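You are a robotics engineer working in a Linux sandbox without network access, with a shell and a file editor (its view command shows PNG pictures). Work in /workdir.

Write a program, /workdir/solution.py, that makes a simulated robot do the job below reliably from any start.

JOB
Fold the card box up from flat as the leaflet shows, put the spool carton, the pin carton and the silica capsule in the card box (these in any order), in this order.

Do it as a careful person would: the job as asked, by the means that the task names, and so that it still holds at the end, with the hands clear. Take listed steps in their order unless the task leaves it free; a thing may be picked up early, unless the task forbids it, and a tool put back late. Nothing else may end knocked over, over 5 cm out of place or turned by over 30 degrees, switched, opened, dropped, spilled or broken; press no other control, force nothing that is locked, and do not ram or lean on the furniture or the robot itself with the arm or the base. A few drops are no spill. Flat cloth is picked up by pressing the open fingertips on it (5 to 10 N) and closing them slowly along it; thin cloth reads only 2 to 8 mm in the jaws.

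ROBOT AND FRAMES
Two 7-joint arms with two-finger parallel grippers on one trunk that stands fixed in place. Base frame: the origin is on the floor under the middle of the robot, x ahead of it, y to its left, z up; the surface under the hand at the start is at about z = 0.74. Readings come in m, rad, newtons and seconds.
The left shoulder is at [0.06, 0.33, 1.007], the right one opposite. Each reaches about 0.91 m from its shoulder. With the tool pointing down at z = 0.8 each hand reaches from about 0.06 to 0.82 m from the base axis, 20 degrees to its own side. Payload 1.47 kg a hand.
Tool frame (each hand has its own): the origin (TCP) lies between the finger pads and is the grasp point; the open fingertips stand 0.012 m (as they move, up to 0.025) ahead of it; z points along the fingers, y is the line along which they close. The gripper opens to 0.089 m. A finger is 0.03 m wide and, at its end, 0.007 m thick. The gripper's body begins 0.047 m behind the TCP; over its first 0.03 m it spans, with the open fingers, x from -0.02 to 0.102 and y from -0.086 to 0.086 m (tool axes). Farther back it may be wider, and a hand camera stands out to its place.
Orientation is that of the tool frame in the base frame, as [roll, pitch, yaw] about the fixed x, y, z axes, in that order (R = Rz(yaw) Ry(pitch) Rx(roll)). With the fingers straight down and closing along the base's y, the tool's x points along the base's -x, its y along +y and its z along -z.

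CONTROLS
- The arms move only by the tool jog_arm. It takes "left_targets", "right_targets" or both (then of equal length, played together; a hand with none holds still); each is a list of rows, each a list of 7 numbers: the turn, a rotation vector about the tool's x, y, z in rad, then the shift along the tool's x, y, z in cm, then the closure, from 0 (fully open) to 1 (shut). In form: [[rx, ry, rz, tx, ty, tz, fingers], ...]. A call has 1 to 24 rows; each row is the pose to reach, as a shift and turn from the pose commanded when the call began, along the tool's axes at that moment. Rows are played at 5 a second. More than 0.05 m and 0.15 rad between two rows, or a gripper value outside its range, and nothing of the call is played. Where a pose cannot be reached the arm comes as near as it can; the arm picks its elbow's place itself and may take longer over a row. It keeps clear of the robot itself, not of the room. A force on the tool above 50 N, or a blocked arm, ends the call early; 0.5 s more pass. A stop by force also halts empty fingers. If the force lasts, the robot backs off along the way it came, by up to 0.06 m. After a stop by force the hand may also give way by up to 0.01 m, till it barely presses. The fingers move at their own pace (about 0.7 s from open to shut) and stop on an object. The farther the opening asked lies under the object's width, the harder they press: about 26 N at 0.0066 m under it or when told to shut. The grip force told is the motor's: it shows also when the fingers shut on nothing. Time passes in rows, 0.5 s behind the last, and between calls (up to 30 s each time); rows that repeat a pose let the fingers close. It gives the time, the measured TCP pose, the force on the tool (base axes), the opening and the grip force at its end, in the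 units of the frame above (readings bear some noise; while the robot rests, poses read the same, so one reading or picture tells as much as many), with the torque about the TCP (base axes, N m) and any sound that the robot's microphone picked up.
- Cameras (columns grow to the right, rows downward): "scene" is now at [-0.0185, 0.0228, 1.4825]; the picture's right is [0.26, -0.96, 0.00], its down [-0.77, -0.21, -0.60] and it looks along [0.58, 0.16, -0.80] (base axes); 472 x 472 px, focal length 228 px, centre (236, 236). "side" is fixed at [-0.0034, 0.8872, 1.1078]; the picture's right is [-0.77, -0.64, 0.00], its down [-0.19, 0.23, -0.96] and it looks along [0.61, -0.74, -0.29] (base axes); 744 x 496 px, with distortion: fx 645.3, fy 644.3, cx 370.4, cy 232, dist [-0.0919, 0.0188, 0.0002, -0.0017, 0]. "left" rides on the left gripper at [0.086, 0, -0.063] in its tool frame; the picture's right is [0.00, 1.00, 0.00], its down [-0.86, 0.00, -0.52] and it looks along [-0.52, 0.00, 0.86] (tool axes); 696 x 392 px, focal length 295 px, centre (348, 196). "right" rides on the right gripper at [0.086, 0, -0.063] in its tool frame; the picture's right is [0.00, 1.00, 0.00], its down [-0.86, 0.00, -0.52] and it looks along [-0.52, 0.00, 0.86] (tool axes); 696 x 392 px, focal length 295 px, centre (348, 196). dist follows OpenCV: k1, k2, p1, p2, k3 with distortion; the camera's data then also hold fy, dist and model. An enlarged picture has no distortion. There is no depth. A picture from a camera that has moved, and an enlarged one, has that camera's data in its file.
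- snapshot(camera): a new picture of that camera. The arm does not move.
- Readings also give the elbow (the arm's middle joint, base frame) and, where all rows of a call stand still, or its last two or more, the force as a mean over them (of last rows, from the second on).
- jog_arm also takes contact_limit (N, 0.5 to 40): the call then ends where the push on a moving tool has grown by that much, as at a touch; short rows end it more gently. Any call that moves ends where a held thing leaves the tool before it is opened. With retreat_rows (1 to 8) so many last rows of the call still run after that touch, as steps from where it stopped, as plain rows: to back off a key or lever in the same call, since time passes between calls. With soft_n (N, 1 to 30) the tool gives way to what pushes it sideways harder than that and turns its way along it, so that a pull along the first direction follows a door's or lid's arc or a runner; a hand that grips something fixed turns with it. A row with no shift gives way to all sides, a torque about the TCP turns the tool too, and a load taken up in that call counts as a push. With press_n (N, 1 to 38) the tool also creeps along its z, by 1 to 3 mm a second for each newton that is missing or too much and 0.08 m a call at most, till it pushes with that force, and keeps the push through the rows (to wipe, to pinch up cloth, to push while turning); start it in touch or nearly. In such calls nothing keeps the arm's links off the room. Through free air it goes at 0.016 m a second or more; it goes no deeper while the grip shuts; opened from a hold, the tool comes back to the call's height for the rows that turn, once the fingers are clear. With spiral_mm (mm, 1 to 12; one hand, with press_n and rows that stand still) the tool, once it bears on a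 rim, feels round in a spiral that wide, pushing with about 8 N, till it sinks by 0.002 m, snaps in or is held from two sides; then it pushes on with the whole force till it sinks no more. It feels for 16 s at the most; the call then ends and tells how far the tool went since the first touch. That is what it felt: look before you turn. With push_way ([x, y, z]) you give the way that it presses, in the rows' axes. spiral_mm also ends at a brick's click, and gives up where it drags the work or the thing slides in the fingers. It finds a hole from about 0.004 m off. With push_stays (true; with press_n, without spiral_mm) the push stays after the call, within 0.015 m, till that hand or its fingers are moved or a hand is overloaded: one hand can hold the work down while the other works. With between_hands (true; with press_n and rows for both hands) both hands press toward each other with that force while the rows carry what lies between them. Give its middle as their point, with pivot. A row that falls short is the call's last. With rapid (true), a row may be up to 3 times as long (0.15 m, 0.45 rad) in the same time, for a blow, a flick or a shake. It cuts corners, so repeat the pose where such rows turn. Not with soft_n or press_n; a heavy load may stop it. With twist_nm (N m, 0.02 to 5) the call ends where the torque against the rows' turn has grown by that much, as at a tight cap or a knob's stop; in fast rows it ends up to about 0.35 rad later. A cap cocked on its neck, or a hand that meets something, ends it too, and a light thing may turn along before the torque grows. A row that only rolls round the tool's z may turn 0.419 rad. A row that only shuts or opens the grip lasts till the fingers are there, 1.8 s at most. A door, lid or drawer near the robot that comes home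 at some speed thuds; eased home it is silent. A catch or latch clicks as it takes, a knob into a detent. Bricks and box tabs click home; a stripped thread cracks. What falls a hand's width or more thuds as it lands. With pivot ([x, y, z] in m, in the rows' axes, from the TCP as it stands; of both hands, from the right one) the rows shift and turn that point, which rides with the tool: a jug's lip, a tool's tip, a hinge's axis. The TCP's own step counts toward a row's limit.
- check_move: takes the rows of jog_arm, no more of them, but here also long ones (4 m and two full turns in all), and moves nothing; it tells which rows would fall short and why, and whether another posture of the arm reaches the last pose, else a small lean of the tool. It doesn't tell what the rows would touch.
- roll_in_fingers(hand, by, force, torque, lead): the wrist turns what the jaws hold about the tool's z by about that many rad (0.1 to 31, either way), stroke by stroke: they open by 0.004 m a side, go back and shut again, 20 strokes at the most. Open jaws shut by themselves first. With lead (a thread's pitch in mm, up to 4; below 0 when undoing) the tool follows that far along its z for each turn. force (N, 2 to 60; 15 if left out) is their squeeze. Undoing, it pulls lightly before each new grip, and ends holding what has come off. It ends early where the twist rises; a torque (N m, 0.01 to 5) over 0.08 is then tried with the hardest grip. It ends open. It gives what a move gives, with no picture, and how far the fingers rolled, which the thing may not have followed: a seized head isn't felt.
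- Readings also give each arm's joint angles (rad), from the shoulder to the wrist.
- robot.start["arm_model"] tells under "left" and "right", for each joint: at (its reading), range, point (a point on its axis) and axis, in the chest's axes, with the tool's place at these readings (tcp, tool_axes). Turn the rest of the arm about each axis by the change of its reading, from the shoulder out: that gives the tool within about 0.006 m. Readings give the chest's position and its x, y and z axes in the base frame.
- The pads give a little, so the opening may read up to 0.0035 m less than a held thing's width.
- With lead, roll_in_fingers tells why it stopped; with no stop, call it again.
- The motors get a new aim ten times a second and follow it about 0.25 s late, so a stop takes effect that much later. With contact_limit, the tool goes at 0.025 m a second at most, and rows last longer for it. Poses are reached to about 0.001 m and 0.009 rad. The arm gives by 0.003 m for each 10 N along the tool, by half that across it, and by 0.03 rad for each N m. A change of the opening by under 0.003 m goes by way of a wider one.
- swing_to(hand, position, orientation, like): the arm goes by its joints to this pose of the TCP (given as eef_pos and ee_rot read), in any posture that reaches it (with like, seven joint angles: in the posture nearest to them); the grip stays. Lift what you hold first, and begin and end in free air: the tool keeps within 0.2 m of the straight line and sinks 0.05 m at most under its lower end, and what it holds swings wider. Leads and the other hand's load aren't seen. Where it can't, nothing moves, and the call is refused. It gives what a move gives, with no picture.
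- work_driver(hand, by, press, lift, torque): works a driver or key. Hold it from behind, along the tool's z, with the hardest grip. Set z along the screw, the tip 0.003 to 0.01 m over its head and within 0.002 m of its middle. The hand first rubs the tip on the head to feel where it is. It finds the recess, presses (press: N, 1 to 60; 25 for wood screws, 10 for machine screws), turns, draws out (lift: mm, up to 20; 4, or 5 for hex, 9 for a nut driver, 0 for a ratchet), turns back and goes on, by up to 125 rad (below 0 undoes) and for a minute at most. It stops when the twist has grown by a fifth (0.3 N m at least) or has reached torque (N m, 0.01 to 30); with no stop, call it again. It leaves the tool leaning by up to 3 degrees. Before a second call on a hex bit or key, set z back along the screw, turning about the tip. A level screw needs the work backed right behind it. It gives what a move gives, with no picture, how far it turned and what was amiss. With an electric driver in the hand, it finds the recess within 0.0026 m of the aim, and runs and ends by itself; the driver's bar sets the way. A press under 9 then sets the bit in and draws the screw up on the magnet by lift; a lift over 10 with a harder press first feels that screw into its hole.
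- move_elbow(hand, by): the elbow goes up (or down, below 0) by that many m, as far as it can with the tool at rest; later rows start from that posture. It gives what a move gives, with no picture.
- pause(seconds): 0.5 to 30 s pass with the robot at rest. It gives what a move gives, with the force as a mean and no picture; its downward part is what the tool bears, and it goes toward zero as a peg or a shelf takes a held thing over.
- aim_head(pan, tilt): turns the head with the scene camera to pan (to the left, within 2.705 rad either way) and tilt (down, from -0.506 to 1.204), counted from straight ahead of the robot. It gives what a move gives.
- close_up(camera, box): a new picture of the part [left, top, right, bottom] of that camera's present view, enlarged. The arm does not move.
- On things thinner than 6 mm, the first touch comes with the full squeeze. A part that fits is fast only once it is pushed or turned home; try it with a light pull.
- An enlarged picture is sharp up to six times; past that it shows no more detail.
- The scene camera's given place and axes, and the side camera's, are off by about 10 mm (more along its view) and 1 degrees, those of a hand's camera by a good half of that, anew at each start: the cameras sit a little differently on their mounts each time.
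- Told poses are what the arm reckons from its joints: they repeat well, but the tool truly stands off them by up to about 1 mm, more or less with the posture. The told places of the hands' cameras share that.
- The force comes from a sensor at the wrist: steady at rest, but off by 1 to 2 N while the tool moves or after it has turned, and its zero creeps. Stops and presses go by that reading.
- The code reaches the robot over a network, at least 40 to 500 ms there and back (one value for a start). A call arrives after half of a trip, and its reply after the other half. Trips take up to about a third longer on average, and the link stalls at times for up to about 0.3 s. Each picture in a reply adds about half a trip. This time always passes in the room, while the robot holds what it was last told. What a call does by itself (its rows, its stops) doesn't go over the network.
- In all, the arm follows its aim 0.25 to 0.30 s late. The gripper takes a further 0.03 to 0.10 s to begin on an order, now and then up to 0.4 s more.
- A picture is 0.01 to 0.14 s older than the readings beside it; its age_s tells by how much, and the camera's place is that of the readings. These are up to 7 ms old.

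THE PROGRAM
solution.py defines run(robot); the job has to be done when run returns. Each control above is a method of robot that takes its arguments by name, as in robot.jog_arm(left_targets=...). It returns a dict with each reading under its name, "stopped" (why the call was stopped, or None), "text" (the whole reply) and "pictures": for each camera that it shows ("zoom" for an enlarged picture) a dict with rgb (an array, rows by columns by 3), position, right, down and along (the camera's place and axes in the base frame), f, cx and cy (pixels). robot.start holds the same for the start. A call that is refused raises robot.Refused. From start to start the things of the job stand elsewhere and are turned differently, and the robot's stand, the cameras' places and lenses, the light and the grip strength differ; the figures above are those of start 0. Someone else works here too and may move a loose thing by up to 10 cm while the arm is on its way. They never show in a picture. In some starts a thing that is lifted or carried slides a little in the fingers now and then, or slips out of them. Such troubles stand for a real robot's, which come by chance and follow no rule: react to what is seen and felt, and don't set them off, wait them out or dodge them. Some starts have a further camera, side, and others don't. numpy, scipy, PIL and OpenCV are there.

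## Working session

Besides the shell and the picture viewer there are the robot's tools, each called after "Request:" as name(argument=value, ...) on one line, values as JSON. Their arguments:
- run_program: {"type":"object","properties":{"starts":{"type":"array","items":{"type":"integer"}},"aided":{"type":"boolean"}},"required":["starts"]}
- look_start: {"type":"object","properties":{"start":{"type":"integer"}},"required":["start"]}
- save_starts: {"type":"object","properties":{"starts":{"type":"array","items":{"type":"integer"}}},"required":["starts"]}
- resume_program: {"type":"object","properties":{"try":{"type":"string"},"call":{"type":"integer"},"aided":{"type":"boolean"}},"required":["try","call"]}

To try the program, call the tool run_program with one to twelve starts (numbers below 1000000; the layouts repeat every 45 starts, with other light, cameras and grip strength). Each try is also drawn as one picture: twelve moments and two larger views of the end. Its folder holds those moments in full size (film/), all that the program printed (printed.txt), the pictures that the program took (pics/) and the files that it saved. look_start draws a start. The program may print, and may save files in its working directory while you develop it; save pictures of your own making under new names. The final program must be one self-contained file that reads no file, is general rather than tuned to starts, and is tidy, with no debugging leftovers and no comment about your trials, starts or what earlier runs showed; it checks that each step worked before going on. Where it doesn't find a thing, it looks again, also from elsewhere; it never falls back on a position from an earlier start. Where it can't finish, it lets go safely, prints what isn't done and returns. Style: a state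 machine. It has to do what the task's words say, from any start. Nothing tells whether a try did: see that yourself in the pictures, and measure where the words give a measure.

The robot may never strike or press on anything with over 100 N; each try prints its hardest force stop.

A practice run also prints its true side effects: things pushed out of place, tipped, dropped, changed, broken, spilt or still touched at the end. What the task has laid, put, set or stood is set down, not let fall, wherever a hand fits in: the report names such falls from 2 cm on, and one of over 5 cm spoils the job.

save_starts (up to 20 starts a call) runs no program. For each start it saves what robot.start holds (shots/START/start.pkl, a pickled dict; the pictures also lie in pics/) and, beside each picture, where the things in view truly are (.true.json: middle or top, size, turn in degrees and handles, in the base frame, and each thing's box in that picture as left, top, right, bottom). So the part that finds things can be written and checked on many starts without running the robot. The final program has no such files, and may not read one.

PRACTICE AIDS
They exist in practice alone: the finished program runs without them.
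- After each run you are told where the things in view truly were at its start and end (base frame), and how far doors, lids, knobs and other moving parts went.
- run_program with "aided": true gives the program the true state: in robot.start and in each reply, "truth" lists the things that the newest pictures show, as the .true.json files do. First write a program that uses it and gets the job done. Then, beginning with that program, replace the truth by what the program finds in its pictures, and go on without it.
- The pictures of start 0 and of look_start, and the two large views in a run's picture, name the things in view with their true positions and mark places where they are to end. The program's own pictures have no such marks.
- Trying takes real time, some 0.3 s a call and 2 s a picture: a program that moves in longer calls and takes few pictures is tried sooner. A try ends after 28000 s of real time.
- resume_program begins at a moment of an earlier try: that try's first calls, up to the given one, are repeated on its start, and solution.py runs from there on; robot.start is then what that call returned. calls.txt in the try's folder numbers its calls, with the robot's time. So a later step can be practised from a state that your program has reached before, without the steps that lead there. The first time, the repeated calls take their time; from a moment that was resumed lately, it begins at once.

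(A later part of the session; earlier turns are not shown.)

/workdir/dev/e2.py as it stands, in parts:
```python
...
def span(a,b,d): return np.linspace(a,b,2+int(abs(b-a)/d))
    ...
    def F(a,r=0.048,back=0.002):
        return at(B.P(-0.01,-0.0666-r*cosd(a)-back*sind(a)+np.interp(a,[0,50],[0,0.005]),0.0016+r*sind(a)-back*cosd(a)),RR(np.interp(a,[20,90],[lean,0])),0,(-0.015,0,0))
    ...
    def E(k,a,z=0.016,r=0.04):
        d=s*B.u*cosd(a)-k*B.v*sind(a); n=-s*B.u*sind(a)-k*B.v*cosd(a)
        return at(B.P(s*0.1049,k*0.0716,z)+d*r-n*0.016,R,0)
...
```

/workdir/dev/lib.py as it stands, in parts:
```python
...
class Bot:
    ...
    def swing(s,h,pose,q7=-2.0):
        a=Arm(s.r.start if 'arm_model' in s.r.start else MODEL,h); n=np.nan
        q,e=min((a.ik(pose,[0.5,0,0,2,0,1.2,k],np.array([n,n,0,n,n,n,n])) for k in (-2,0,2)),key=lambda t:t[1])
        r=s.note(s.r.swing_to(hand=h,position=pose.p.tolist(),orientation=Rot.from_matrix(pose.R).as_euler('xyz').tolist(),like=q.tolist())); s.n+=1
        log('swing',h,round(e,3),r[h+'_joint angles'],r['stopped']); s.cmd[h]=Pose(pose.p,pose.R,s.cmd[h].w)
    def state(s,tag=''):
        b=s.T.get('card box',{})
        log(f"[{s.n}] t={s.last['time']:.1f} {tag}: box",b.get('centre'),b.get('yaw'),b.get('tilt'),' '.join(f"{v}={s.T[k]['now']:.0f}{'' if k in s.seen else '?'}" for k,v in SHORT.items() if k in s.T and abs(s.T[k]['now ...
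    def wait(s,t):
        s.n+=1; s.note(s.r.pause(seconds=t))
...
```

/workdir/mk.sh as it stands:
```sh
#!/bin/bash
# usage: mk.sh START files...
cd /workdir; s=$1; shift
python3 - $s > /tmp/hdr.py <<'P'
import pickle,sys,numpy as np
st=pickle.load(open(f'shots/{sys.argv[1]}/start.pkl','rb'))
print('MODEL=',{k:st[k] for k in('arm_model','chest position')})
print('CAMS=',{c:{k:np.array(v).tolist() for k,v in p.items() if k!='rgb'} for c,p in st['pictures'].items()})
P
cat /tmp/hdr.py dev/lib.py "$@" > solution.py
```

```bash
cd /workdir; cat dev/e2.py; cat runs/017_start1/log.txt | tail -80
```

```text
SIDE={'left':1,'right':-1}; OTHER={'left':'right','right':'left'}
cosd=lambda a:np.cos(np.radians(a)); sind=lambda a:np.sin(np.radians(a))
def span(a,b,d): return np.linspace(a,b,2+int(abs(b-a)/d))
def sync(bot,*hs):
    for h in hs: bot.cmd[h]=bot.meas(h).grip(bot.cmd[h].w)
def jl(bot,h): log('     q',h,np.round(bot.last[h+'_joint angles'],2))
def home(bot,h):
    bot.go(**{h:bot.cmd[h].shift(UP*max(0.01,0.9-bot.cmd[h].p[2]))})
    bot.swing(h,Pose([0.42,SIDE[h]*0.27,0.96],frame(-UP,[1,0,0]),0))
def drag(bot,goal):
    for i in range(5):
        B=truebox(bot); log('drag',B.c,B.u)
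        if np.linalg.norm(B.c-goal.c)<0.005 and abs(B.u[0])<0.02: break
        P={}
        for h,s in SIDE.items():
            R=frame([sind(20),0,-cosd(20)],[1,0,0]); a=B.P(s*0.14,0,0.0035); b=goal.P(s*0.14,0,0.0035)
            P[h]=[at(p,R,0.02,(-0.015,0,0)) for p in (a,a+(b-a)*1.2)]
        bot.go(**{h:[p[0].shift(UP*0.03)] for h,p in P.items()}); sync(bot,*SIDE)
        bot.go(**{h:[p[0]]*2 for h,p in P.items()},step=0.015)
        bot.go(**{h:[p[0]]*3+[p[1]] for h,p in P.items()},step=0.007,press_n=4,push_way=(R.T@-UP).tolist())
        bot.go(**{h:bot.cmd[h].shift(UP*0.03) for h in SIDE}); sync(bot,*SIDE)
    for h in SIDE: bot.go(**{h:bot.cmd[h].shift(UP*0.08)})
def wall(bot,lean=30):
    B=truebox(bot); RL=frame(-UP-0.4*B.u,B.u)
    def RR(t): return frame(rot(B.u,-t)@unit(-UP+0.45*B.u),-B.v)
    def F(a,r=0.048,back=0.002):
        return at(B.P(-0.01,-0.0666-r*cosd(a)-back*sind(a)+np.interp(a,[0,50],[0,0.005]),0.0016+r*sind(a)-back*cosd(a)),RR(np.interp(a,[20,90],[lean,0])),0,(-0.015,0,0))
    bot.swing('right',F(0,0.08,-0.13).shift(-B.u*0.06)); bot.swing('left',at(B.P(0.05,0.02,0.13),RL,0))
    H=lambda z: at(B.P(0.02,0.018,z),RL,0.0,(0.015,0,0))
    bot.go(left=[H(0.09)]*3+[H(0.015),H(0.003),H(0.003)],right=[F(0,0.08,-0.06)]*3+[F(0,0.08,-0.03)])
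    bot.go(left=[bot.cmd['left']]*4,press_n=26,push_way=(RL.T@-UP).tolist(),push_stays=True); bot.state('press L')
    bot.go(right=[F(0,0.08,0.025),F(0,0.05,0.025)]); bot.state('under'); jl(bot,'right')
    bot.go(right=[F(a) for a in span(-10,134,10)]+[F(134)]*2); bot.state('over'); jl(bot,'right')
    bot.wait(20)
    bot.go(right=[F(a) for a in span(134,55,15)]+[F(55).shift(UP*0.07)]); bot.state('released'); sync(bot,'right')
def unhold(bot,h):
    bot.go(**{h:bot.cmd[h].shift(UP*0.12)}); sync(bot,h)
def grip(bot,h,u):
    B=truebox(bot); s=SIDE[h]; R=frame(-UP,s*B.u); G=lambda z,w:Pose(B.P(u,-0.0666-0.008,z),R,w)
    bot.swing(h,G(0.15,0.05)); bot.go(**{h:[G(0.13,0.05)]*2+[G(0.05,0.05)]})
    bot.go(**{h:[G(0.05,0.03),G(0.05,0.015).shift(B.v*0.003),G(0.05,0.008).shift(B.v*0.006)]+[G(0.05,0).shift(B.v*0.008)]*3}); bot.state('gripped'); log(bot.meas(h).w)
def ungrip(bot,h):
    c=bot.cmd[h]; bot.go(**{h:[c.grip(0.05)]*3+[c.grip(0.05).shift(UP*0.1)]}); sync(bot,h); bot.state('let go')
def about(p,c,R): return Pose(c+R@(p.p-c),R@p.R,p.w)
def turn(bot):
    B=truebox(bot); home(bot,'right'); grip(bot,'left',0); c=bot.cmd['left']; up=c.shift(UP*0.008)
    bot.go(left=[up]+[about(up,B.c,rot(UP,-a)) for a in span(0,180,7.5)]+[about(c,B.c,rot(UP,180))]*2); bot.state('turned'); jl(bot,'left')
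    ungrip(bot,'left')
def ears(bot,h,top=152):
    B=truebox(bot); s=SIDE[h]; R=frame(-UP-0.15*s*B.u,B.v)
    def E(k,a,z=0.016,r=0.04):
        d=s*B.u*cosd(a)-k*B.v*sind(a); n=-s*B.u*sind(a)-k*B.v*cosd(a)
        return at(B.P(s*0.1049,k*0.0716,z)+d*r-n*0.016,R,0)
    bot.swing(h,E(-1,-40,0.13))
    for k in(-1,1):
        bot.go(**{h:[E(k,-40,0.09)]*2+[E(k,-40)]+[E(k,a) for a in span(-40,top,12)]+[E(k,top)]*3}); bot.state(f'ear {k}')
        bot.go(**{h:[E(k,a) for a in span(top,60,15)]+[E(k,60,0.09)]}); bot.state(f'  released')
def flap(B,s,ang,rho=0.112,lean=45):
    o=s*B.u; R=frame(-UP*cosd(lean)-o*sind(lean),B.v)
    return at(B.P(s*0.1083,0,0.0016)+rho*(o*cosd(ang)+UP*sind(ang))+0.005*(o*sind(ang)-UP*cosd(ang)),R,0)
def raise_end(bot,h):
    B=truebox(bot); s=SIDE[h]; g=OTHER[h]; c=bot.cmd[g]; o=s*B.u
    out=flap(B,s,4,0.15)
    bot.swing(h,out.shift(UP*0.12)); 
    bot.go(**{h:[out.shift(UP*0.02),out],g:[c,about(c,B.P(-s*0.2,0,0),rot(np.cross(o,UP),5))]}); bot.state('tilted'); jl(bot,h)
    bot.go(**{h:[flap(B,s,5,0.115)]}); bot.view('side',B.P(0,0,0.05),0.3)
    bot.go(**{h:[flap(B,s,12),flap(B,s,20),flap(B,s,28)]+[flap(B,s,a) for a in span(36,100,8)],g:[bot.cmd[g],about(c,B.P(-s*0.2,0,0),rot(np.cross(o,UP),2.5)),c]}); bot.state('raised'); jl(bot,h)
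def roll(bot,h):
    B=truebox(bot); s=SIDE[h]; o=s*B.u
    def T(gam):
        r=np.interp(gam,[100,180,270],[0.042,0.042,0.052]); b=min(gam,180)
        i=np.array([0.1083+0.0068*cosd(b)+r*cosd(gam)+0.0016*sind(gam),0.0646+0.0068*sind(b)+r*sind(gam)-0.0016*cosd(gam)])
        lean=np.interp(gam,[160,180,225,255],[45,40,12,0]); w=min(0.075,(0.1105-i[0])/cosd(lean)+np.interp(gam,[130,175],[0.04,0]))
        R=frame(-UP*cosd(lean)-o*sind(lean),B.v); mid=i+w/2*np.array([cosd(lean),-sind(lean)])
        return at(B.P(s*mid[0],0,mid[1]),R,w)
    lo=110
    for g in (150,180,210,240,260,270):
        bot.go(**{h:[T(x) for x in span(lo,g,6)]},step=0.015); bot.state(f'roll {g}'); lo=g
        if g in(180,240): bot.view('side',B.P(s*0.06,0,0.06),0.17)
    c=bot.cmd[h]; bot.go(**{h:[c.grip(0)]*4}); bot.state('squeezed'); log(bot.meas(h).w)
    bot.go(**{h:[c.grip(0.03)]*3+[c.grip(0.03).shift(UP*0.11)]}); bot.state('done'); sync(bot,h)
def run(robot):
    bot=Bot(robot); bot.state('start')
    for h in SIDE: home(bot,h)
    drag(bot,Box([0.42+0.093,0],np.pi/2))
    wall(bot); unhold(bot,'left'); turn(bot); wall(bot)
    ears(bot,'right'); unhold(bot,'left'); home(bot,'left'); grip(bot,'right',-0.05); ears(bot,'left')
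    raise_end(bot,'left'); B=truebox(bot); bot.go(left=[flap(B,1,a) for a in span(100,40,12)]+[flap(B,1,35,0.16)]); bot.state('back'); home(bot,'left')
    ungrip(bot,'right'); home(bot,'right'); grip(bot,'left',0.05); raise_end(bot,'right'); roll(bot,'right'); home(bot,'right'); ungrip(bot,'left'); home(bot,'left')
    grip(bot,'right',-0.05); B=truebox(bot); bot.swing('left',flap(B,1,25,0.17).shift(UP*0.07)); bot.go(left=[flap(B,1,25,0.16)]+[flap(B,1,a) for a in span(25,100,8)]); roll(bot,'left'); home(bot,'left'); ungrip(bot,'right'); home(bot,'right')
    bot.view('side',B.P(0,0,0.05),0.17)
[18] t=37.9 press L: box [0.515, -0.005, 0.741] 90.0 0  FL [-7.4  4.6 26.1] FR [0.2 0.2 0. ]
[19] t=39.2 under: box [0.515, -0.005, 0.741] 90.0 0  FL [-7.3  4.8 26.5] FR [ 0.  -0.3  0. ]
     q right [ 0.48  0.6   0.38  2.71  0.29 -0.83 -2.57]
[20] t=43.6 over: box [0.519, -0.006, 0.741] 90.0 0 B=129 FL [-1.2  1.4 24.7] FR [-3.3  1.1  3.1]
     q right [-0.51  0.6   1.03  2.28 -0.34  0.36 -2.45]
[22] t=67.1 released: box [0.52, -0.006, 0.741] 90.0 0 B=77 FL [-1.8  1.7 25.5] FR [-0.2  0.3 -0.2]
swing right 0.0 [0.162, -0.344, 0.002, 2.409, 0.002, 1.077, 0.164] None
swing left 0.0 [0.731, 0.216, -0.014, 2.004, 0.007, 0.922, 2.297] None
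[28] t=79.1 gripped: box [0.518, -0.005, 0.742] 91.0 0 B=90 FL [ 0.3 -0.6  4.6] FR [ 2.6  3.5 -0.5]
0.0029
[30] t=86.5 turned: box [0.517, -0.007, 0.741] -89.0 0 F=1 B=90 FL [0.5 0.9 2.8] FR [ 2.3  3.4 -0.3]
     q left [ 0.21  0.78  0.48  1.52 -0.41  0.95 -0.75]
[31] t=89.2 let go: box [0.517, -0.007, 0.741] -89.0 0 F=1 B=77 FL [0.8 0.  0.7] FR [ 2.5  3.4 -0.4]
swing right 0.0 [0.785, -0.401, -0.133, 3.046, -0.084, -0.162, -2.306] None
swing left 0.0 [0.407, 0.253, 0.016, 2.007, 0.499, 0.778, 1.665] None
[35] t=101.5 press L: box [0.518, -0.008, 0.741] -89.0 0 F=1 B=77 FL [-8.   5.  26.6] FR [-0.1 -0.1  0.1]
[36] t=102.9 under: box [0.518, -0.008, 0.741] -89.0 0 F=1 B=77 FL [-7.7  4.6 26.5] FR [-0.1 -0.1  0. ]
     q right [ 0.67  0.56  0.13  2.72  0.1  -0.81 -2.38]
[37] t=107.3 over: box [0.526, -0.009, 0.741] -88.0 0 F=126 B=76 FL [ 0.3  1.5 25.5] FR [-2.5  0.3  4.2]
     q right [-0.64  0.78  1.15  2.24 -0.71  0.47 -2.21]
[39] t=130.8 released: box [0.526, -0.009, 0.741] -88.0 0 F=75 B=76 FL [ 0.7  1.8 25.5] FR [-0.1  0.   0.1]
swing right 0.0 [0.389, -0.147, 0.035, 2.445, 0.202, 0.798, 0.262] None
[42] t=141.3 ear -1: box [0.526, -0.009, 0.741] -88.0 0 F=71 B=76 rf=157 FL [ 0.8  1.4 25.5] FR [3.3 3.8 0.2]
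[43] t=145.1   released: box [0.526, -0.009, 0.741] -88.0 0 F=71 B=76 rf=87 FL [ 1.1  1.3 25.7] FR [ 2.2  3.8 -0.5]
[45] t=152.9 ear 1: box [0.526, -0.009, 0.741] -88.0 0 F=71 B=73 rf=87 rb=154 FL [ 0.9  1.5 25.7] FR [ 1.5  3.7 -0.3]
[46] t=155.9   released: box [0.526, -0.009, 0.741] -88.0 0 F=71 B=73 rf=87 rb=82 FL [ 0.8  1.6 25.1] FR [ 2.3  3.5 -0.2]
swing left 0.0 [0.166, -0.344, -0.002, 2.407, 0.002, 1.08, 0.161] None
swing right 0.0 [0.665, 0.112, -0.061, 2.142, 0.007, 0.892, 2.138] None
[52] t=169.3 gripped: box [0.522, -0.007, 0.741] -88.0 0 F=90 B=73 rf=87 rb=82 FL [1.2 0.5 0.6] FR [0.7 2.4 2.9]
0.0029
swing left 0.0 [0.487, -0.154, 0.01, 2.454, 0.182, 0.778, 0.407] None
[55] t=177.7 ear -1: box [0.522, -0.008, 0.741] -88.0 0 F=90 B=73 lf=163 rf=87 rb=82 FL [2.2 0.5 0.6] FR [1.4 1.4 3.6]
[56] t=180.7   released: box [0.522, -0.008, 0.741] -88.0 0 F=90 B=73 lf=89 rf=87 rb=82 FL [1.4 0.3 0.4] FR [1.5 1.6 3.1]
[58] t=188.5 ear 1: box [0.523, -0.008, 0.741] -88.0 0 F=90 B=74 lf=89 lb=152 rf=87 rb=82 FL [0.4 0.4 1.1] FR [1.7 1.9 3.2]
[59] t=191.5   released: box [0.523, -0.008, 0.741] -88.0 0 F=90 B=73 lf=89 lb=81 rf=87 rb=82 FL [1.4 0.2 0.9] FR [1.8 2.1 3. ]
swing left 0.0 [-0.18, 0.182, -0.009, 2.189, 0.881, 1.127, -0.702] None
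[61] t=195.3 tilted: box [0.522, -0.009, 0.754] -88.0 5 F=87 B=73 lf=89 lb=81? rf=86 rb=82 RO=4 RT=0 FL [1.2 0.3 0.8] FR [ 1.8  2.6 -0.3]
     q left [-0.18  0.47  0.02  2.17  1.01  0.95 -0.94]
[64] t=200.2 raised: box [0.523, -0.008, 0.742] -88.0 0 F=90 B=73 lf=90 lb=91 rf=86 rb=82 LO=90 LT=11 LI=9 RO=1 RT=0 FL [1.7 2.  0.9] FR [1.9 2.3 2.9]
     q left [ 0.04  0.23  0.18  2.2   1.07  0.84 -0.56]
[65] t=202.9 back: box [0.523, -0.008, 0.741] -88.0 0 F=90 B=73 lf=89 lb=81 rf=86 rb=82 LO=43 LT=1 LI=1 RO=1 RT=0 FL [ 1.2 -0.1  0.6] FR [1.9 2.  3.2]
swing left 0.0 [0.157, -0.347, 0.007, 2.414, 0.003, 1.072, 0.164] None
[68] t=208.7 let go: box [0.523, -0.008, 0.741] -88.0 0 F=76 B=73 lf=89 lb=81 rf=86 rb=82 LO=43 LT=1? LI=1 RO=1 RT=0 FL [1.3 0.2 1.1] FR [ 1.8  2.4 -0.3]
swing right 0.0 [0.162, -0.347, 0.002, 2.409, 0.002, 1.079, 0.164] None
swing left 0.0 [0.627, 0.138, 0.021, 2.107, -0.01, 0.895, 2.26] None
[73] t=220.2 gripped: box [0.523, -0.008, 0.742] -88.0 0 F=90 B=73 lf=89 lb=81 rf=86 rb=82 LO=42 LT=1 LI=1 RT=0 FL [ 0.9 -0.3  2.6] FR [ 2.3  3.8 -0.3]
0.0029
swing right 0.0 [-0.218, 0.274, -0.002, 2.058, 0.82, 1.203, -0.719] None
[75] t=224.0 tilted: box [0.523, -0.008, 0.754] -88.0 6 F=86 B=73 lf=89 lb=81 rf=86 rb=82? LO=42 LT=1 LI=1 RT=0 FL [ 0.8 -0.1  1. ] FR [ 2.   3.8 -0.4]
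     q right [-0.22  0.54  0.03  2.05  0.92  1.02 -0.92]
[78] t=229.0 raised: box [0.524, -0.007, 0.742] -88.0 0 F=90 B=73? lf=89 lb=81 rf=90 rb=91 LO=42 LT=1 LI=1 RO=90 RT=11 RI=9 FL [1.1 1.  2.9] FR [ 2.3  2.1 -0.3]
     q right [-0.01  0.27  0.18  2.14  0.99  0.92 -0.58]
[79] t=231.8 roll 150: box [0.523, -0.007, 0.741] -88.0 0 F=90 B=73 lf=89 lb=81 rf=90 rb=97 LO=42 LT=1 LI=1? RO=90 RT=47 RI=14 FL [0.7 1.5 2. ] FR [1.3 2.9 2.1]
[80] t=234.0 roll 180: box [0.524, -0.007, 0.742] -88.0 0 F=90 B=73 lf=89 lb=81 rf=90 rb=96 LO=42 LT=1 LI=1? RO=90 RT=39 RI=54 FL [1.3 0.6 1.9] FR [1.6 1.8 3.5]
[82] t=236.6 roll 210: box [0.524, -0.007, 0.741] -88.0 0 F=90 B=74 lf=89 lb=81 rf=91 rb=92 LO=42 LT=1 LI=1? RO=90 RT=22 RI=93 FL [1.3 1.  1.7] FR [-0.4  2.9 13.9]
[83] t=238.7 roll 240: box [0.524, -0.007, 0.741] -87.0 0 F=90 B=75 lf=89 lb=81 rf=90 rb=90 LO=42 LT=1 LI=1? RO=90 RT=19 RI=107 FL [3.5 0.8 0.4] FR [-9.4  1.8 33.3]
[85] t=241.7 roll 260: box [0.525, -0.007, 0.741] -87.0 0 F=89 B=77 lf=89 lb=81 rf=90 rb=90 LO=42 LT=1 LI=1? RO=90 RT=27 RI=110 FL [3.8 0.3 0.4] FR [-7.6  8.6 33.8]
[86] t=243.1 roll 270: box [0.525, -0.007, 0.741] -87.0 0 F=89 B=78 lf=89 lb=81 rf=90 rb=90 LO=42 LT=1 LI=1? RO=90 RT=33 RI=113 FL [3.  0.3 0.8] FR [-4.3 12.5 27.8]
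[87] t=244.6 squeezed: box [0.525, -0.007, 0.742] -87.0 0 F=89 B=80 lf=89 lb=81 rf=90 rb=90 LO=42 LT=1 LI=1? RO=90 RT=42 RI=115 FL [ 3.4 -1.   0.5] FR [-0.4 10.2 19.5]
0.0256
[88] t=247.8 done: box [0.523, -0.008, 0.742] -88.0 0 F=90 B=77 lf=89 lb=81 rf=87 rb=82 LO=42 LT=1 LI=1? RO=51 RT=23 RI=66 FL [0.5 0.5 2.5] FR [ 2.3  3.6 -0.8]
swing right 0.0 [0.162, -0.347, 0.0, 2.41, 0.002, 1.075, 0.161] None
[91] t=253.2 let go: box [0.524, -0.008, 0.741] -88.0 0 F=76 B=77 lf=89 lb=81 rf=87 rb=82 LO=42 LT=1 LI=1 RO=51 RT=23? RI=66 FL [1.1 0.3 0.8] FR [ 2.3  3.5 -0.2]
swing left 0.0 [0.169, -0.347, -0.005, 2.412, 0.003, 1.075, 0.166] None
swing right 0.0 [0.471, 0.11, 0.136, 2.143, -0.017, 0.888, 2.159] None
[96] t=264.7 gripped: box [0.523, -0.008, 0.741] -88.0 0 F=90 B=77 lf=89 lb=81 rf=87 rb=82 LO=42 LT=1? LI=1 RO=51 RT=23 RI=66 FL [1.3 0.4 0.7] FR [0.2 2.7 2.2]
0.0029
swing left 0.0 [-0.19, 0.162, -0.014, 2.178, 0.866, 1.152, -0.688] None
[99] t=273.3 roll 150: box [0.524, -0.009, 0.741] -88.0 0 F=90 B=77? lf=90 lb=96 rf=87 rb=82 LO=90 LT=45 LI=14 RO=50 RT=23 RI=66 FL [2.3 2.  2.3] FR [1.6 1.6 3.2]
[100] t=275.5 roll 180: box [0.524, -0.009, 0.741] -88.0 0 F=90 B=75 lf=90 lb=97 rf=87 rb=82? LO=90 LT=50 LI=41 RO=50 RT=23 RI=66 FL [2.1 2.4 4. ] FR [1.7 0.9 3.2]
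[102] t=278.6 roll 210: box [0.524, -0.009, 0.741] -88.0 0 F=90 B=76 lf=90 lb=93 rf=87 rb=82? LO=90 LT=33 LI=86 RO=50 RT=23 RI=66 FL [1.9 0.5 4.9] FR [1.7 0.6 2.9]
[103] t=281.3 roll 240: box [0.524, -0.009, 0.741] -88.0 0 F=90 B=77 lf=90 lb=89 rf=87 rb=82? LO=89 LT=29 LI=106 RO=50 RT=23 RI=66 FL [-4.4  1.4 19.5] FR [3.1 0.4 1.7]
[105] t=283.4 roll 260: box [0.524, -0.009, 0.741] -89.0 0 F=90 B=79 lf=90 lb=90 rf=87 rb=82? LO=90 LT=34 LI=112 RO=50 RT=23 RI=66 FL [-5.7 -2.6 21.9] FR [3.2 1.1 1.9]
[106] t=284.8 roll 270: box [0.524, -0.009, 0.741] -89.0 0 F=90 B=80 lf=90 lb=90 rf=87 rb=82? LO=90 LT=41 LI=116 RO=50 RT=23 RI=66 FL [-0.6 -5.2 16.5] FR [2.6 1.3 2. ]
[107] t=286.9 squeezed: box [0.524, -0.009, 0.741] -89.0 0 F=90 B=80? lf=90 lb=90 rf=87 rb=82 LO=90 LT=54 LI=118 RO=50 RT=23 RI=66 FL [ 0.   0.1 10.6] FR [2.5 2.  1.7]
0.0152
[108] t=289.7 done: box [0.523, -0.008, 0.741] -88.0 0 F=90 B=80? lf=89 lb=81 rf=87 rb=82 LO=52 LT=28 LI=69 RO=50 RT=23 RI=66 FL [2.  0.4 0.5] FR [1.6 3.3 2.2]
swing left 0.0 [0.157, -0.346, 0.002, 2.409, 0.007, 1.08, 0.159] None
[111] t=295.3 let go: box [0.524, -0.008, 0.741] -88.0 0 F=76 B=77 lf=89 lb=81 rf=87 rb=82 LO=51 LT=28? LI=69 RO=50 RT=23 RI=66 FL [1.8 0.2 0.5] FR [ 2.1  2.7 -0.6]
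swing right 0.0 [0.166, -0.344, 0.0, 2.407, -0.002, 1.082, 0.166] None
```

View /workdir/dev/m.png

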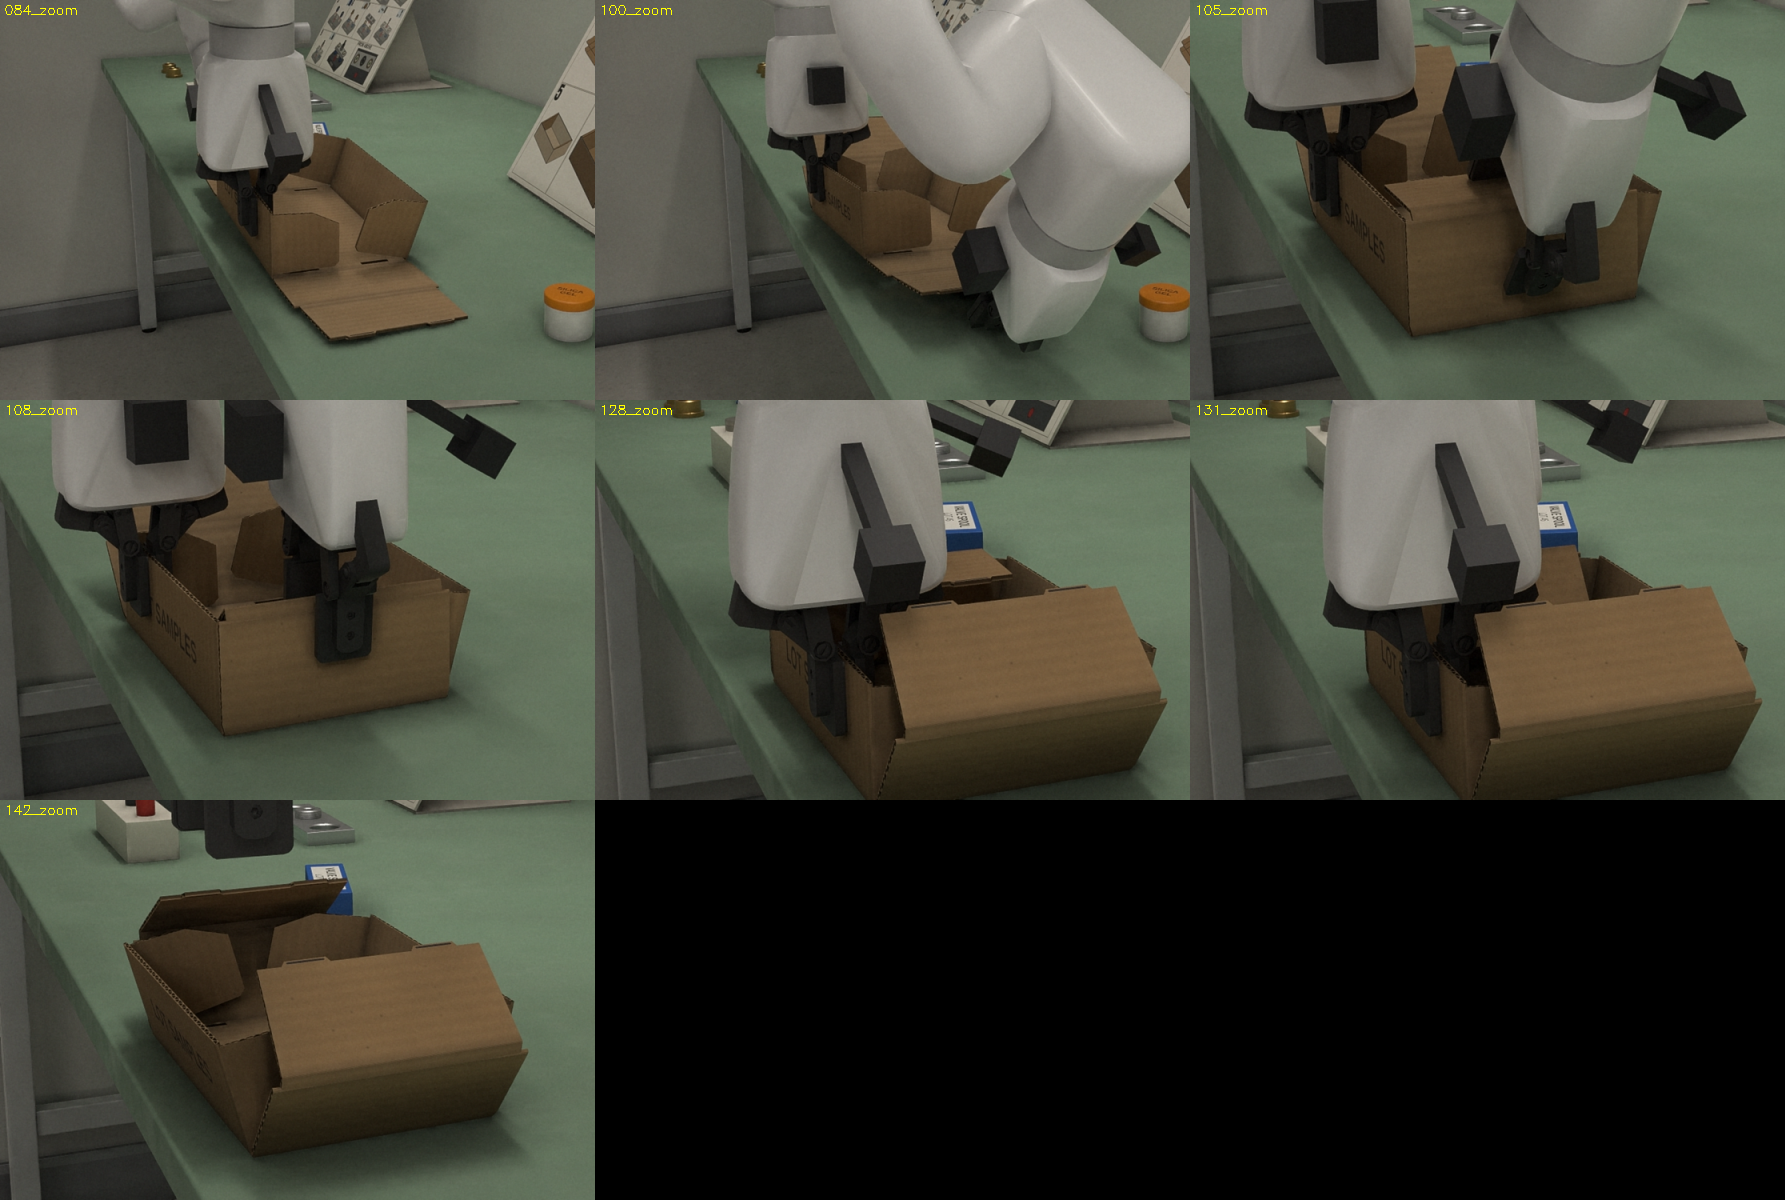

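```bash
cd /workdir; for r in 012_start22 013_start1 014_start1 015_start1; do echo == $r; grep -E '^\[' runs/$r/log.txt | cut -c1-190 | tail -32; done; python3 - <<'P'
import json,glob
f=sorted(glob.glob('/workdir/shots/1/pics/*scene*.true.json'))[0]
d=json.load(open(f))
for t in (d if isinstance(d,list) else d.get('things',d)):
    if 'right' in t['name'] or 'front wall' in t['name']: print(t)
P
```

```text
== 012_start22
[0] t=37.7 start: box [0.471, 0.007, 0.741] -94.0 0 F=1 FL [-6.2  3.1 28.7] FR [-0.1  0.2 -0.1]
[2] t=42.1 lift: box [0.472, 0.006, 0.741] -93.0 0  FL [-5.2  1.9 29.5] FR [-0.3  0.6 -0.2]
[-0.     -0.1216  0.0175]
[3] t=42.9 released: box [0.472, 0.006, 0.741] -93.0 0  FL [-4.8  1.7 28.9] FR [-0.3  0.2  0. ]
[5] t=47.2 lift: box [0.472, 0.006, 0.741] -93.0 0  FL [-4.9  1.7 29.5] FR [-0.5 -0.3  0.4]
[ 0.0004 -0.104   0.0186]
[6] t=48.2 released: box [0.472, 0.006, 0.741] -93.0 0  FL [-4.7  1.6 29.2] FR [-0.1  0.4 -0.1]
[8] t=52.4 lift: box [0.478, 0.006, 0.741] -92.0 0  FL [-3.   1.9 29.1] FR [-0.8  0.2 -0.7]
[-0.0007 -0.1154  0.0184]
[9] t=53.2 released: box [0.478, 0.006, 0.741] -92.0 0  FL [-2.9  1.8 28.8] FR [-0.5  0.2 -0.2]
[11] t=58.6 lift: box [0.478, 0.006, 0.741] -92.0 0  FL [-3.2  1.6 29.1] FR [-0.4  0.  -0.4]
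[ 0.0003 -0.0896  0.0177]
[12] t=59.4 released: box [0.478, 0.006, 0.741] -92.0 0  FL [-3.2  1.6 29.1] FR [-0.6 -0.2 -0.1]
[14] t=63.4 lift: box [0.478, 0.006, 0.741] -92.0 0  FL [-3.1  1.6 29.1] FR [-0.5  0.2  0. ]
[-0.0001 -0.09    0.0193]
[15] t=64.2 released: box [0.478, 0.006, 0.741] -92.0 0  FL [-3.1  1.4 28.7] FR [0.1 0.1 0.3]
== 013_start1
[0] t=0.0 start: box [0.535, -0.034, 0.741] 91.0 0  FL [0. 0. 0.] FR [0. 0. 0.]
[3] t=10.5 above: box [0.535, -0.034, 0.741] 91.0 0  FL [ 0.6 -0.1  0.6] FR [ 0.3 -0.6  0.5]
[4] t=12.8 touch L: box [0.535, -0.034, 0.741] 91.0 0  FL [ 0.4 -0.4  0.3] FR [ 0.4 -0.5  0.5]
[5] t=15.2 drag: box [0.525, -0.034, 0.741] 93.0 0  FL [1.9 0.5 4.5] FR [ 0.1 -0.7  0.3]
[ 0.0709 -0.0033  0.0074] [0.0704 0.03   0.0076]
[6] t=16.8 press L: box [0.525, -0.034, 0.741] 93.0 0  FL [-2.1  3.8 15.8] FR [ 0.3 -0.7  0.4]
[7] t=19.2 under: box [0.525, -0.034, 0.741] 93.0 0  FL [-1.7  2.  14.9] FR [ 0.4 -0.6  0.5]
[9] t=21.5 10: box [0.525, -0.034, 0.744] 93.0 1 B=10 rf=2 rb=1 RO=2 FL [-1.5  1.5 14.9] FR [-1.3 -1.6 -3. ]
[10] t=23.5 at 25: box [0.527, -0.035, 0.75] 94.0 5 B=14 rf=5 rb=4 RO=5 FL [-0.7  1.7 15.1] FR [-2.8 -2.4 -3.1]
[11] t=25.7    released: box [0.527, -0.035, 0.741] 94.0 0 B=1 rf=1 rb=1 RO=1 FL [-0.7  1.4 14.5] FR [ 0.  -0.3  0.6]
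[12] t=28.3 at 45: box [0.532, -0.036, 0.749] 95.0 4 B=28 rf=4 rb=2 RO=4 FL [ 1.7  0.2 14. ] FR [-4.6 -4.3 -2.2]
[13] t=30.9    released: box [0.532, -0.035, 0.741] 95.0 0 B=11 rf=1 rb=1 RO=1 FL [ 0.6  1.7 15.5] FR [ 0.3 -0.3  0.6]
[14] t=33.9 at 70: box [0.537, -0.036, 0.741] 97.0 0 B=51 rf=1 rb=1 RO=1 FL [ 2.6  0.6 15.7] FR [-4.  -2.6 -1. ]
[15] t=36.9    released: box [0.537, -0.036, 0.741] 97.0 0 B=24 rf=1 rb=1 RO=1 FL [ 2.6  0.6 15.9] FR [ 0.1 -0.2  0.6]
[16] t=40.2 at 90: box [0.537, -0.036, 0.741] 97.0 0 B=24 rf=1 rb=1 RO=1 FL [ 2.6  0.8 16. ] FR [ 0.2 -0.9  0.8]
[17] t=43.4    released: box [0.537, -0.036, 0.741] 97.0 0 B=24 rf=1 rb=1 RO=1 FL [ 2.3  0.8 15.8] FR [ 0.1 -0.7  0.6]
[18] t=64.2    20 s later: box [0.537, -0.036, 0.741] 97.0 0 B=24 rf=1 rb=1 RO=1 FL [ 1.9  0.8 16.3] FR [-0.1 -0.2  0.7]
[19] t=68.1 at 110: box [0.537, -0.036, 0.741] 97.0 0 B=24 rf=1 rb=1 RO=1 FL [ 1.9 -0.3 14.7] FR [ 0.2 -0.8  0.6]
[20] t=71.3    released: box [0.537, -0.036, 0.741] 97.0 0 B=24 rf=1 rb=1 RO=1 FL [ 2.  -0.1 14.6] FR [ 0.1 -0.6  0.5]
[21] t=74.9 at 130: box [0.537, -0.036, 0.741] 97.0 0 B=24 rf=1 rb=1 RO=1 FL [ 1.9  0.  14.6] FR [-0.1 -0.6  0.2]
[23] t=78.5    released: box [0.537, -0.036, 0.741] 97.0 0 B=24 rf=1 rb=1 RO=1 FL [ 1.9  0.  14.6] FR [ 0.4 -0.5  0.2]
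[24] t=99.2    20 s later: box [0.536, -0.036, 0.741] 97.0 0 B=24 rf=1 rb=1 RO=1 FL [ 1.4  0.2 14.9] FR [ 0.  -0.6  0.5]
[25] t=102.8 again 130: box [0.536, -0.036, 0.741] 97.0 0 B=23 rf=1 rb=1 RO=1 FL [ 1.5  0.3 14.8] FR [ 0.  -0.9 -0.2]
[26] t=123.5    held 20 s: box [0.536, -0.036, 0.741] 97.0 0 B=23 rf=1 rb=1 RO=1 FL [ 1.5  0.4 15. ] FR [ 0.4 -0.6  0. ]
[27] t=127.0    released: box [0.536, -0.036, 0.741] 97.0 0 B=23 rf=1 rb=1 RO=1 FL [ 1.5  0.4 15.1] FR [ 0.1 -0.8  0.1]
[28] t=147.8    20 s later: box [0.536, -0.036, 0.741] 97.0 0 B=23 rf=1 rb=1 RO=1 FL [ 1.7  0.4 15.1] FR [ 0.2 -0.4  0.3]
== 014_start1
[0] t=0.0 start: box [0.535, -0.034, 0.741] 91.0 0  FL [0. 0. 0.] FR [0. 0. 0.]
[5] t=9.7 drag 0.06 3: box [0.562, -0.033, 0.741] 91.0 0  FL [-1.   0.3  2.6] FR [-1.3 -0.3  3. ]
[-0.0002  0.0267  0.    ] [0.1404 0.0395 0.0034]
[9] t=15.6 drag 0.06 8: box [0.537, -0.034, 0.741] 92.0 0  FL [3.2 0.  8.9] FR [ 4.  -0.2 10.4]
[-0.0001 -0.025   0.    ] [ 0.1386 -0.035   0.0032]
[13] t=21.9 drag 0 3: box [0.512, -0.035, 0.741] 92.0 0  FL [2.1 0.6 4.7] FR [ 1.4 -1.   3.4]
[-0.0003 -0.0225  0.    ] [ 0.14   -0.0388  0.0029]
[17] t=34.2 above: box [0.511, -0.035, 0.741] 92.0 0  FL [0.7 0.  0.4] FR [-0.1 -0.3  0.1]
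[19] t=37.0 press L: box [0.513, -0.037, 0.741] 92.0 0  FL [-8.1  5.3 27.5] FR [-0.1  0.   0. ]
[20] t=38.8 under: box [0.513, -0.037, 0.741] 92.0 0  FL [-7.6  5.2 27.9] FR [0.  0.1 0.2]
[21] t=41.6 at 60: box [0.518, -0.038, 0.741] 93.0 0 B=53 FL [-2.2  2.2 26.3] FR [-5.7  0.9  1.1]
[22] t=44.3    released: box [0.518, -0.038, 0.741] 93.0 0 B=25 FL [-2.7  2.7 27.9] FR [-0.3  0.1  0.3]
[23] t=47.6 at 90: box [0.518, -0.038, 0.741] 93.0 0 B=81 FL [-1.9  2.3 27.9] FR [-4.3  0.5  2.1]
[25] t=51.2    released: box [0.518, -0.038, 0.741] 93.0 0 B=41 FL [-2.1  2.3 27.7] FR [ 0.  -0.2  0.5]
[26] t=55.1 at 120: box [0.518, -0.038, 0.741] 93.0 0 B=109 FL [-1.7  2.4 27.7] FR [-4.1  0.4  2.9]
[27] t=58.4    released: box [0.518, -0.038, 0.741] 93.0 0 B=56 FL [-2.2  2.7 28. ] FR [-0.3  0.3 -0.1]
[28] t=62.1 at 140: box [0.518, -0.038, 0.741] 93.0 0 B=133 FL [-1.6  2.8 28. ] FR [-2.2  0.4  4.4]
[29] t=66.3    released: box [0.518, -0.038, 0.741] 93.0 0 B=69 FL [-2.   2.4 27.7] FR [-0.3  0.3  0.3]
[30] t=69.8 at 155: box [0.519, -0.038, 0.741] 93.0 0 B=144 lb=-20 rb=-20 FL [-1.7  2.3 27.2] FR [-7.4 -2.3 12.5]
[32] t=73.4    released: box [0.519, -0.038, 0.741] 93.0 0 B=79 lb=-7 rb=-7 FL [-1.7  2.5 27.8] FR [-0.1  0.1 -0.3]
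[33] t=76.8 at 170: box [0.519, -0.038, 0.741] 93.0 0 B=159 lb=-68 rb=-68 FL [-1.1  2.1 27.3] FR [-5.9 -2.4 15.6]
[34] t=80.0    released: box [0.519, -0.038, 0.741] 93.0 0 B=86 lb=-34 rb=-34 FL [-1.5  2.5 27.9] FR [ 0.  -0.2  0. ]
[35] t=100.7    20 s later: box [0.519, -0.038, 0.741] 93.0 0 B=86 lb=-34 rb=-34 FL [-1.3  2.2 27.7] FR [0. 0. 0.]
== 015_start1
[0] t=62.1 start: box [0.518, -0.038, 0.741] 93.0 0 B=133 FL [-1.6  2.8 28. ] FR [-2.2  0.4  4.4]
[3] t=93.3 held: box [0.519, -0.038, 0.741] 93.0 0 B=133 FL [-1.   2.2 27.6] FR [-1.7 -0.1  3.7]
[4] t=96.2    released: box [0.519, -0.038, 0.741] 93.0 0 B=79 FL [-1.3  2.3 27.8] FR [-0.1 -0.1 -0.1]
[5] t=99.0 at 140: box [0.519, -0.038, 0.741] 93.0 0 B=134 lb=-1 rb=-1 FL [-0.8  2.  27.4] FR [-2.9  0.5  4.5]
[6] t=101.6    released: box [0.519, -0.038, 0.741] 93.0 0 B=80 lb=-1 rb=-1 FL [-1.   2.  27.3] FR [ 0.1 -0.1 -0.2]
[7] t=104.3 at 140: box [0.519, -0.038, 0.741] 93.0 0 B=135 lb=-2 rb=-2 FL [-0.8  2.  27. ] FR [-3.3 -0.3  4.6]
[8] t=107.0    released: box [0.519, -0.038, 0.741] 93.0 0 B=80 lb=-1 rb=-1 FL [-1.   1.9 27.2] FR [-0.3  0.4 -0.1]
[9] t=109.8 at 140: box [0.519, -0.038, 0.741] 93.0 0 B=135 lb=-1 rb=-1 FL [-0.7  1.7 27.2] FR [-2.5  0.9  3.6]
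[10] t=112.4    released: box [0.519, -0.038, 0.741] 93.0 0 B=80 lb=-1 rb=-1 FL [-0.3  1.5 26.9] FR [ 0.  -0.1  0.2]
[11] t=115.2 at 140: box [0.519, -0.038, 0.741] 93.0 0 B=135 lb=-2 rb=-2 FL [-0.4  1.5 27.2] FR [-3.  -0.3  4.3]
[15] t=207.3 held: box [0.52, -0.038, 0.741] 93.0 0 B=135 lb=-2 rb=-2 FL [ 1.1  1.2 26.3] FR [-2.5 -0.3  3.8]
[16] t=211.1    released: box [0.52, -0.038, 0.741] 93.0 0 B=80 lb=-1 rb=-1 FL [ 0.9  1.1 26.8] FR [-0.5  0.3  0.1]
[18] t=216.5 ear 90: box [0.52, -0.038, 0.741] 93.0 0 B=89 lb=84 rb=-1 FL [ 1.1  1.1 26.7] FR [-0.6 -0.7 -0.2]
[19] t=219.1   released: box [0.52, -0.038, 0.741] 93.0 0 B=80 lb=42 rb=-1 FL [ 1.1  1.2 26.6] FR [ 0.1  0.2 -0.1]
[20] t=222.2 ear 130: box [0.52, -0.038, 0.741] 93.0 0 B=81 lb=132 rb=-1 FL [ 1.2  1.1 26.9] FR [ 0.9 -1.   0. ]
[21] t=225.1   released: box [0.52, -0.038, 0.741] 93.0 0 B=77 lb=70 rb=-1 FL [ 1.2  1.  26.8] FR [-0.1  0.1 -0.1]
[22] t=228.4 ear 160: box [0.52, -0.038, 0.741] 93.0 0 B=75 lb=165 rb=-1 FL [ 1.2  1.  26.5] FR [0.8 0.  0.4]
[24] t=231.8   released: box [0.52, -0.038, 0.741] 93.0 0 B=75 lb=90 rb=-1 FL [ 1.3  1.3 26.7] FR [-0.1 -0.2  0.1]
[25] t=235.2 ear 180: box [0.52, -0.038, 0.741] 93.0 0 B=50 lb=172 rb=-1 FL [ 1.1  1.2 26.9] FR [ 3.9 -2.1  2.2]
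[26] t=238.4   released: box [0.52, -0.038, 0.741] 93.0 0 B=64 lb=97 rb=-1 FL [ 1.2  0.9 26.5] FR [-0.2 -0.3 -0.3]
{'name': 'card box right back ear', 'centre': [0.435, 0.099, 0.741], 'handles': [[0.439, 0.124, 0.741]], 'moves': 'turns', 'axis': [1.0, 0.02, 0.0], 'pivot': [0.434, 0.069, 0.741], 'now': 0.0, 'shut_open': [90.0, 0.0], 'box': [195, 288, 211, 301]}
{'name': 'card box right inner wall', 'centre': [0.531, 0.175, 0.741], 'handles': [[0.53, 0.199, 0.741]], 'moves': 'turns', 'axis': [1.0, 0.02, 0.0], 'pivot': [0.531, 0.144, 0.741], 'now': 0.0, 'shut_open': [90.0, 0.0], 'box': [178, 263, 195, 288]}
{'name': 'card box right wall top', 'centre': [0.531, 0.141, 0.741], 'moves': 'turns', 'axis': [1.0, 0.02, 0.0], 'pivot': [0.531, 0.138, 0.741], 'now': 0.0, 'shut_open': [90.0, 0.0], 'box': [193, 263, 196, 288]}
{'name': 'card box right outer wall', 'centre': [0.532, 0.106, 0.741], 'moves': 'turns', 'axis': [1.0, 0.02, 0.0], 'pivot': [0.533, 0.075, 0.741], 'now': 0.0, 'shut_open': [90.0, 0.0], 'box': [194, 261, 210, 289]}
{'name': 'card box right front ear', 'centre': [0.629, 0.103, 0.741], 'handles': [[0.624, 0.128, 0.741]], 'moves': 'turns', 'axis': [1.0, 0.02, 0.0], 'pivot': [0.632, 0.073, 0.741], 'now': 0.0, 'shut_open': [90.0, 0.0], 'box': [197, 252, 211, 262]}
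```

```bash
cd /workdir; cp dev/e2.py dev/e3.py; python3 - <<'P'
s=open('dev/e3.py').read()
s=s.replace("span(-10,134,10)]+[F(134)]*2)","span(-10,162,10)]+[F(162)]*2)").replace("bot.wait(20)","bot.wait(8)").replace("span(134,55,15)]+[F(55).shift","span(162,65,15)]+[F(65).shift")
s=s.replace("bot.swing(h,E(-1,-40,0.13))","bot.swing(h,E(-1,-65,0.13))").replace("[E(k,-40,0.09)]*2+[E(k,-40)]+[E(k,a) for a in span(-40,top,12)]+[E(k,top)]*3}); bot.state(f'ear {k}')","[E(k,-65,0.09)]*2+[E(k,-65)]+[E(k,a) for a in span(-65,top,12)]+[E(k,top)]*3}); bot.wait(4); bot.state(f'ear {k}')").replace("top=152","top=146")
open('dev/e3.py','w').write(s)
P
./mk.sh 1 dev/e3.py
```

```text
(no output)
```

Request:
run_program(starts=[1], aided=true)

```text
start 1: the program ran to its end; ended at 301 s after 118 calls; force stops 0; side effects: none; picture: runs/018_start1/film.png
truly, at the start (base frame, m): card box middle [0.535, -0.034, 0.741], turned 91.0 degrees; spool carton middle [0.646, 0.347, 0.756], turned 166.0 degrees; card box inside top [0.531, -0.034, 0.743], turned 91.0 degrees; pin carton middle [0.739, -0.345, 0.756], turned -10.0 degrees; silica capsule middle [0.655, -0.298, 0.757], turned -48.0 degrees; card box left inner wall middle [0.539, -0.243, 0.741], turned to 0.0 degrees (shut 90.0, open 0.0); card box left wall top middle [0.538, -0.209, 0.741], turned to 0.0 degrees (shut 90.0, open 0.0); card box left outer wall middle [0.538, -0.174, 0.741], turned to 0.0 degrees (shut 90.0, open 0.0); card box left front ear middle [0.634, -0.167, 0.741], turned to 0.0 degrees (shut 90.0, open 0.0); card box right back ear middle [0.435, 0.099, 0.741], turned to 0.0 degrees (shut 90.0, open 0.0); card box right inner wall middle [0.531, 0.175, 0.741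], turned to 0.0 degrees (shut 90.0, open 0.0); card box right wall top middle [0.531, 0.141, 0.741], turned to 0.0 degrees (shut 90.0, open 0.0); card box left back ear middle [0.441, -0.17, 0.741], turned to 0.0 degrees (shut 90.0, open 0.0); card box right outer wall middle [0.532, 0.106, 0.741], turned to 0.0 degrees (shut 90.0, open 0.0); card box back wall middle [0.437, -0.036, 0.741], turned to -0.0 degrees (shut 90.0, open 0.0); card box right front ear middle [0.629, 0.103, 0.741], turned to 0.0 degrees (shut 90.0, open 0.0)
truly, at the end (base frame, m): card box middle [0.516, -0.006, 0.741], turned -89.0 degrees; spool carton middle [0.646, 0.347, 0.756], turned 166.0 degrees; card box inside top [0.52, -0.006, 0.743], turned -89.0 degrees; pin carton middle [0.739, -0.345, 0.756], turned -10.0 degrees; silica capsule middle [0.655, -0.298, 0.757], turned -48.0 degrees; card box right wall top middle [0.518, -0.153, 0.794], turned to 57.3 degrees (shut 90.0, open 0.0); card box right inner wall middle [0.517, -0.127, 0.815], turned to 36.4 degrees (shut 90.0, open 0.0); card box left wall top middle [0.515, 0.14, 0.794], turned to 56.7 degrees (shut 90.0, open 0.0); card box left inner wall middle [0.515, 0.113, 0.814], turned to 38.7 degrees (shut 90.0, open 0.0); card box right front ear middle [0.481, -0.112, 0.772], turned to 89.2 degrees (shut 90.0, open 0.0); card box right outer wall middle [0.517, -0.134, 0.766], turned to 50.9 degrees (shut 90.0, open 0.0); card box left front ear middle [0.478, 0.099, 0.772], turned to 89.2 degrees (shut 90.0, open 0.0); card box left outer wall middle [0.515, 0.122, 0.766], turned to 51.4 degrees (shut 90.0, open 0.0); card box right back ear middle [0.556, -0.112, 0.774], turned to 87.7 degrees (shut 90.0, open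 0.0); card box left back ear middle [0.554, 0.1, 0.774], turned to 87.9 degrees (shut 90.0, open 0.0); card box front wall middle [0.45, -0.007, 0.773], turned to 90.0 degrees (shut 90.0, open 0.0)
truly, parts that move: card box left inner wall turns from 90 (shut) to 0 (open) degrees: 0 at the start, 0 to 72.4 on the way, 38.7 at the end; card box left wall top turns from 90 (shut) to 0 (open) degrees: 0 at the start, 0 to 99.4 on the way, 56.7 at the end; card box left outer wall turns from 90 (shut) to 0 (open) degrees: 0 at the start, 0 to 90.4 on the way, 51.4 at the end; card box left front ear turns from 90 (shut) to 0 (open) degrees: 0 at the start, -71 to 155.7 on the way, 89.2 at the end; card box right back ear turns from 90 (shut) to 0 (open) degrees: 0 at the start, -62.8 to 150.5 on the way, 87.7 at the end; card box right inner wall turns from 90 (shut) to 0 (open) degrees: 0 at the start, 0 to 66.3 on the way, 36.4 at the end; card box right wall top turns from 90 (shut) to 0 (open) degrees: 0 at the start, 0 to 99.7 on the way, 57.3 at the end; card box left back ear turns from 90 (shut) to 0 (open) degrees: 0 at the start, -62.8 to 150.9 on the way, 87.9 at the end
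```

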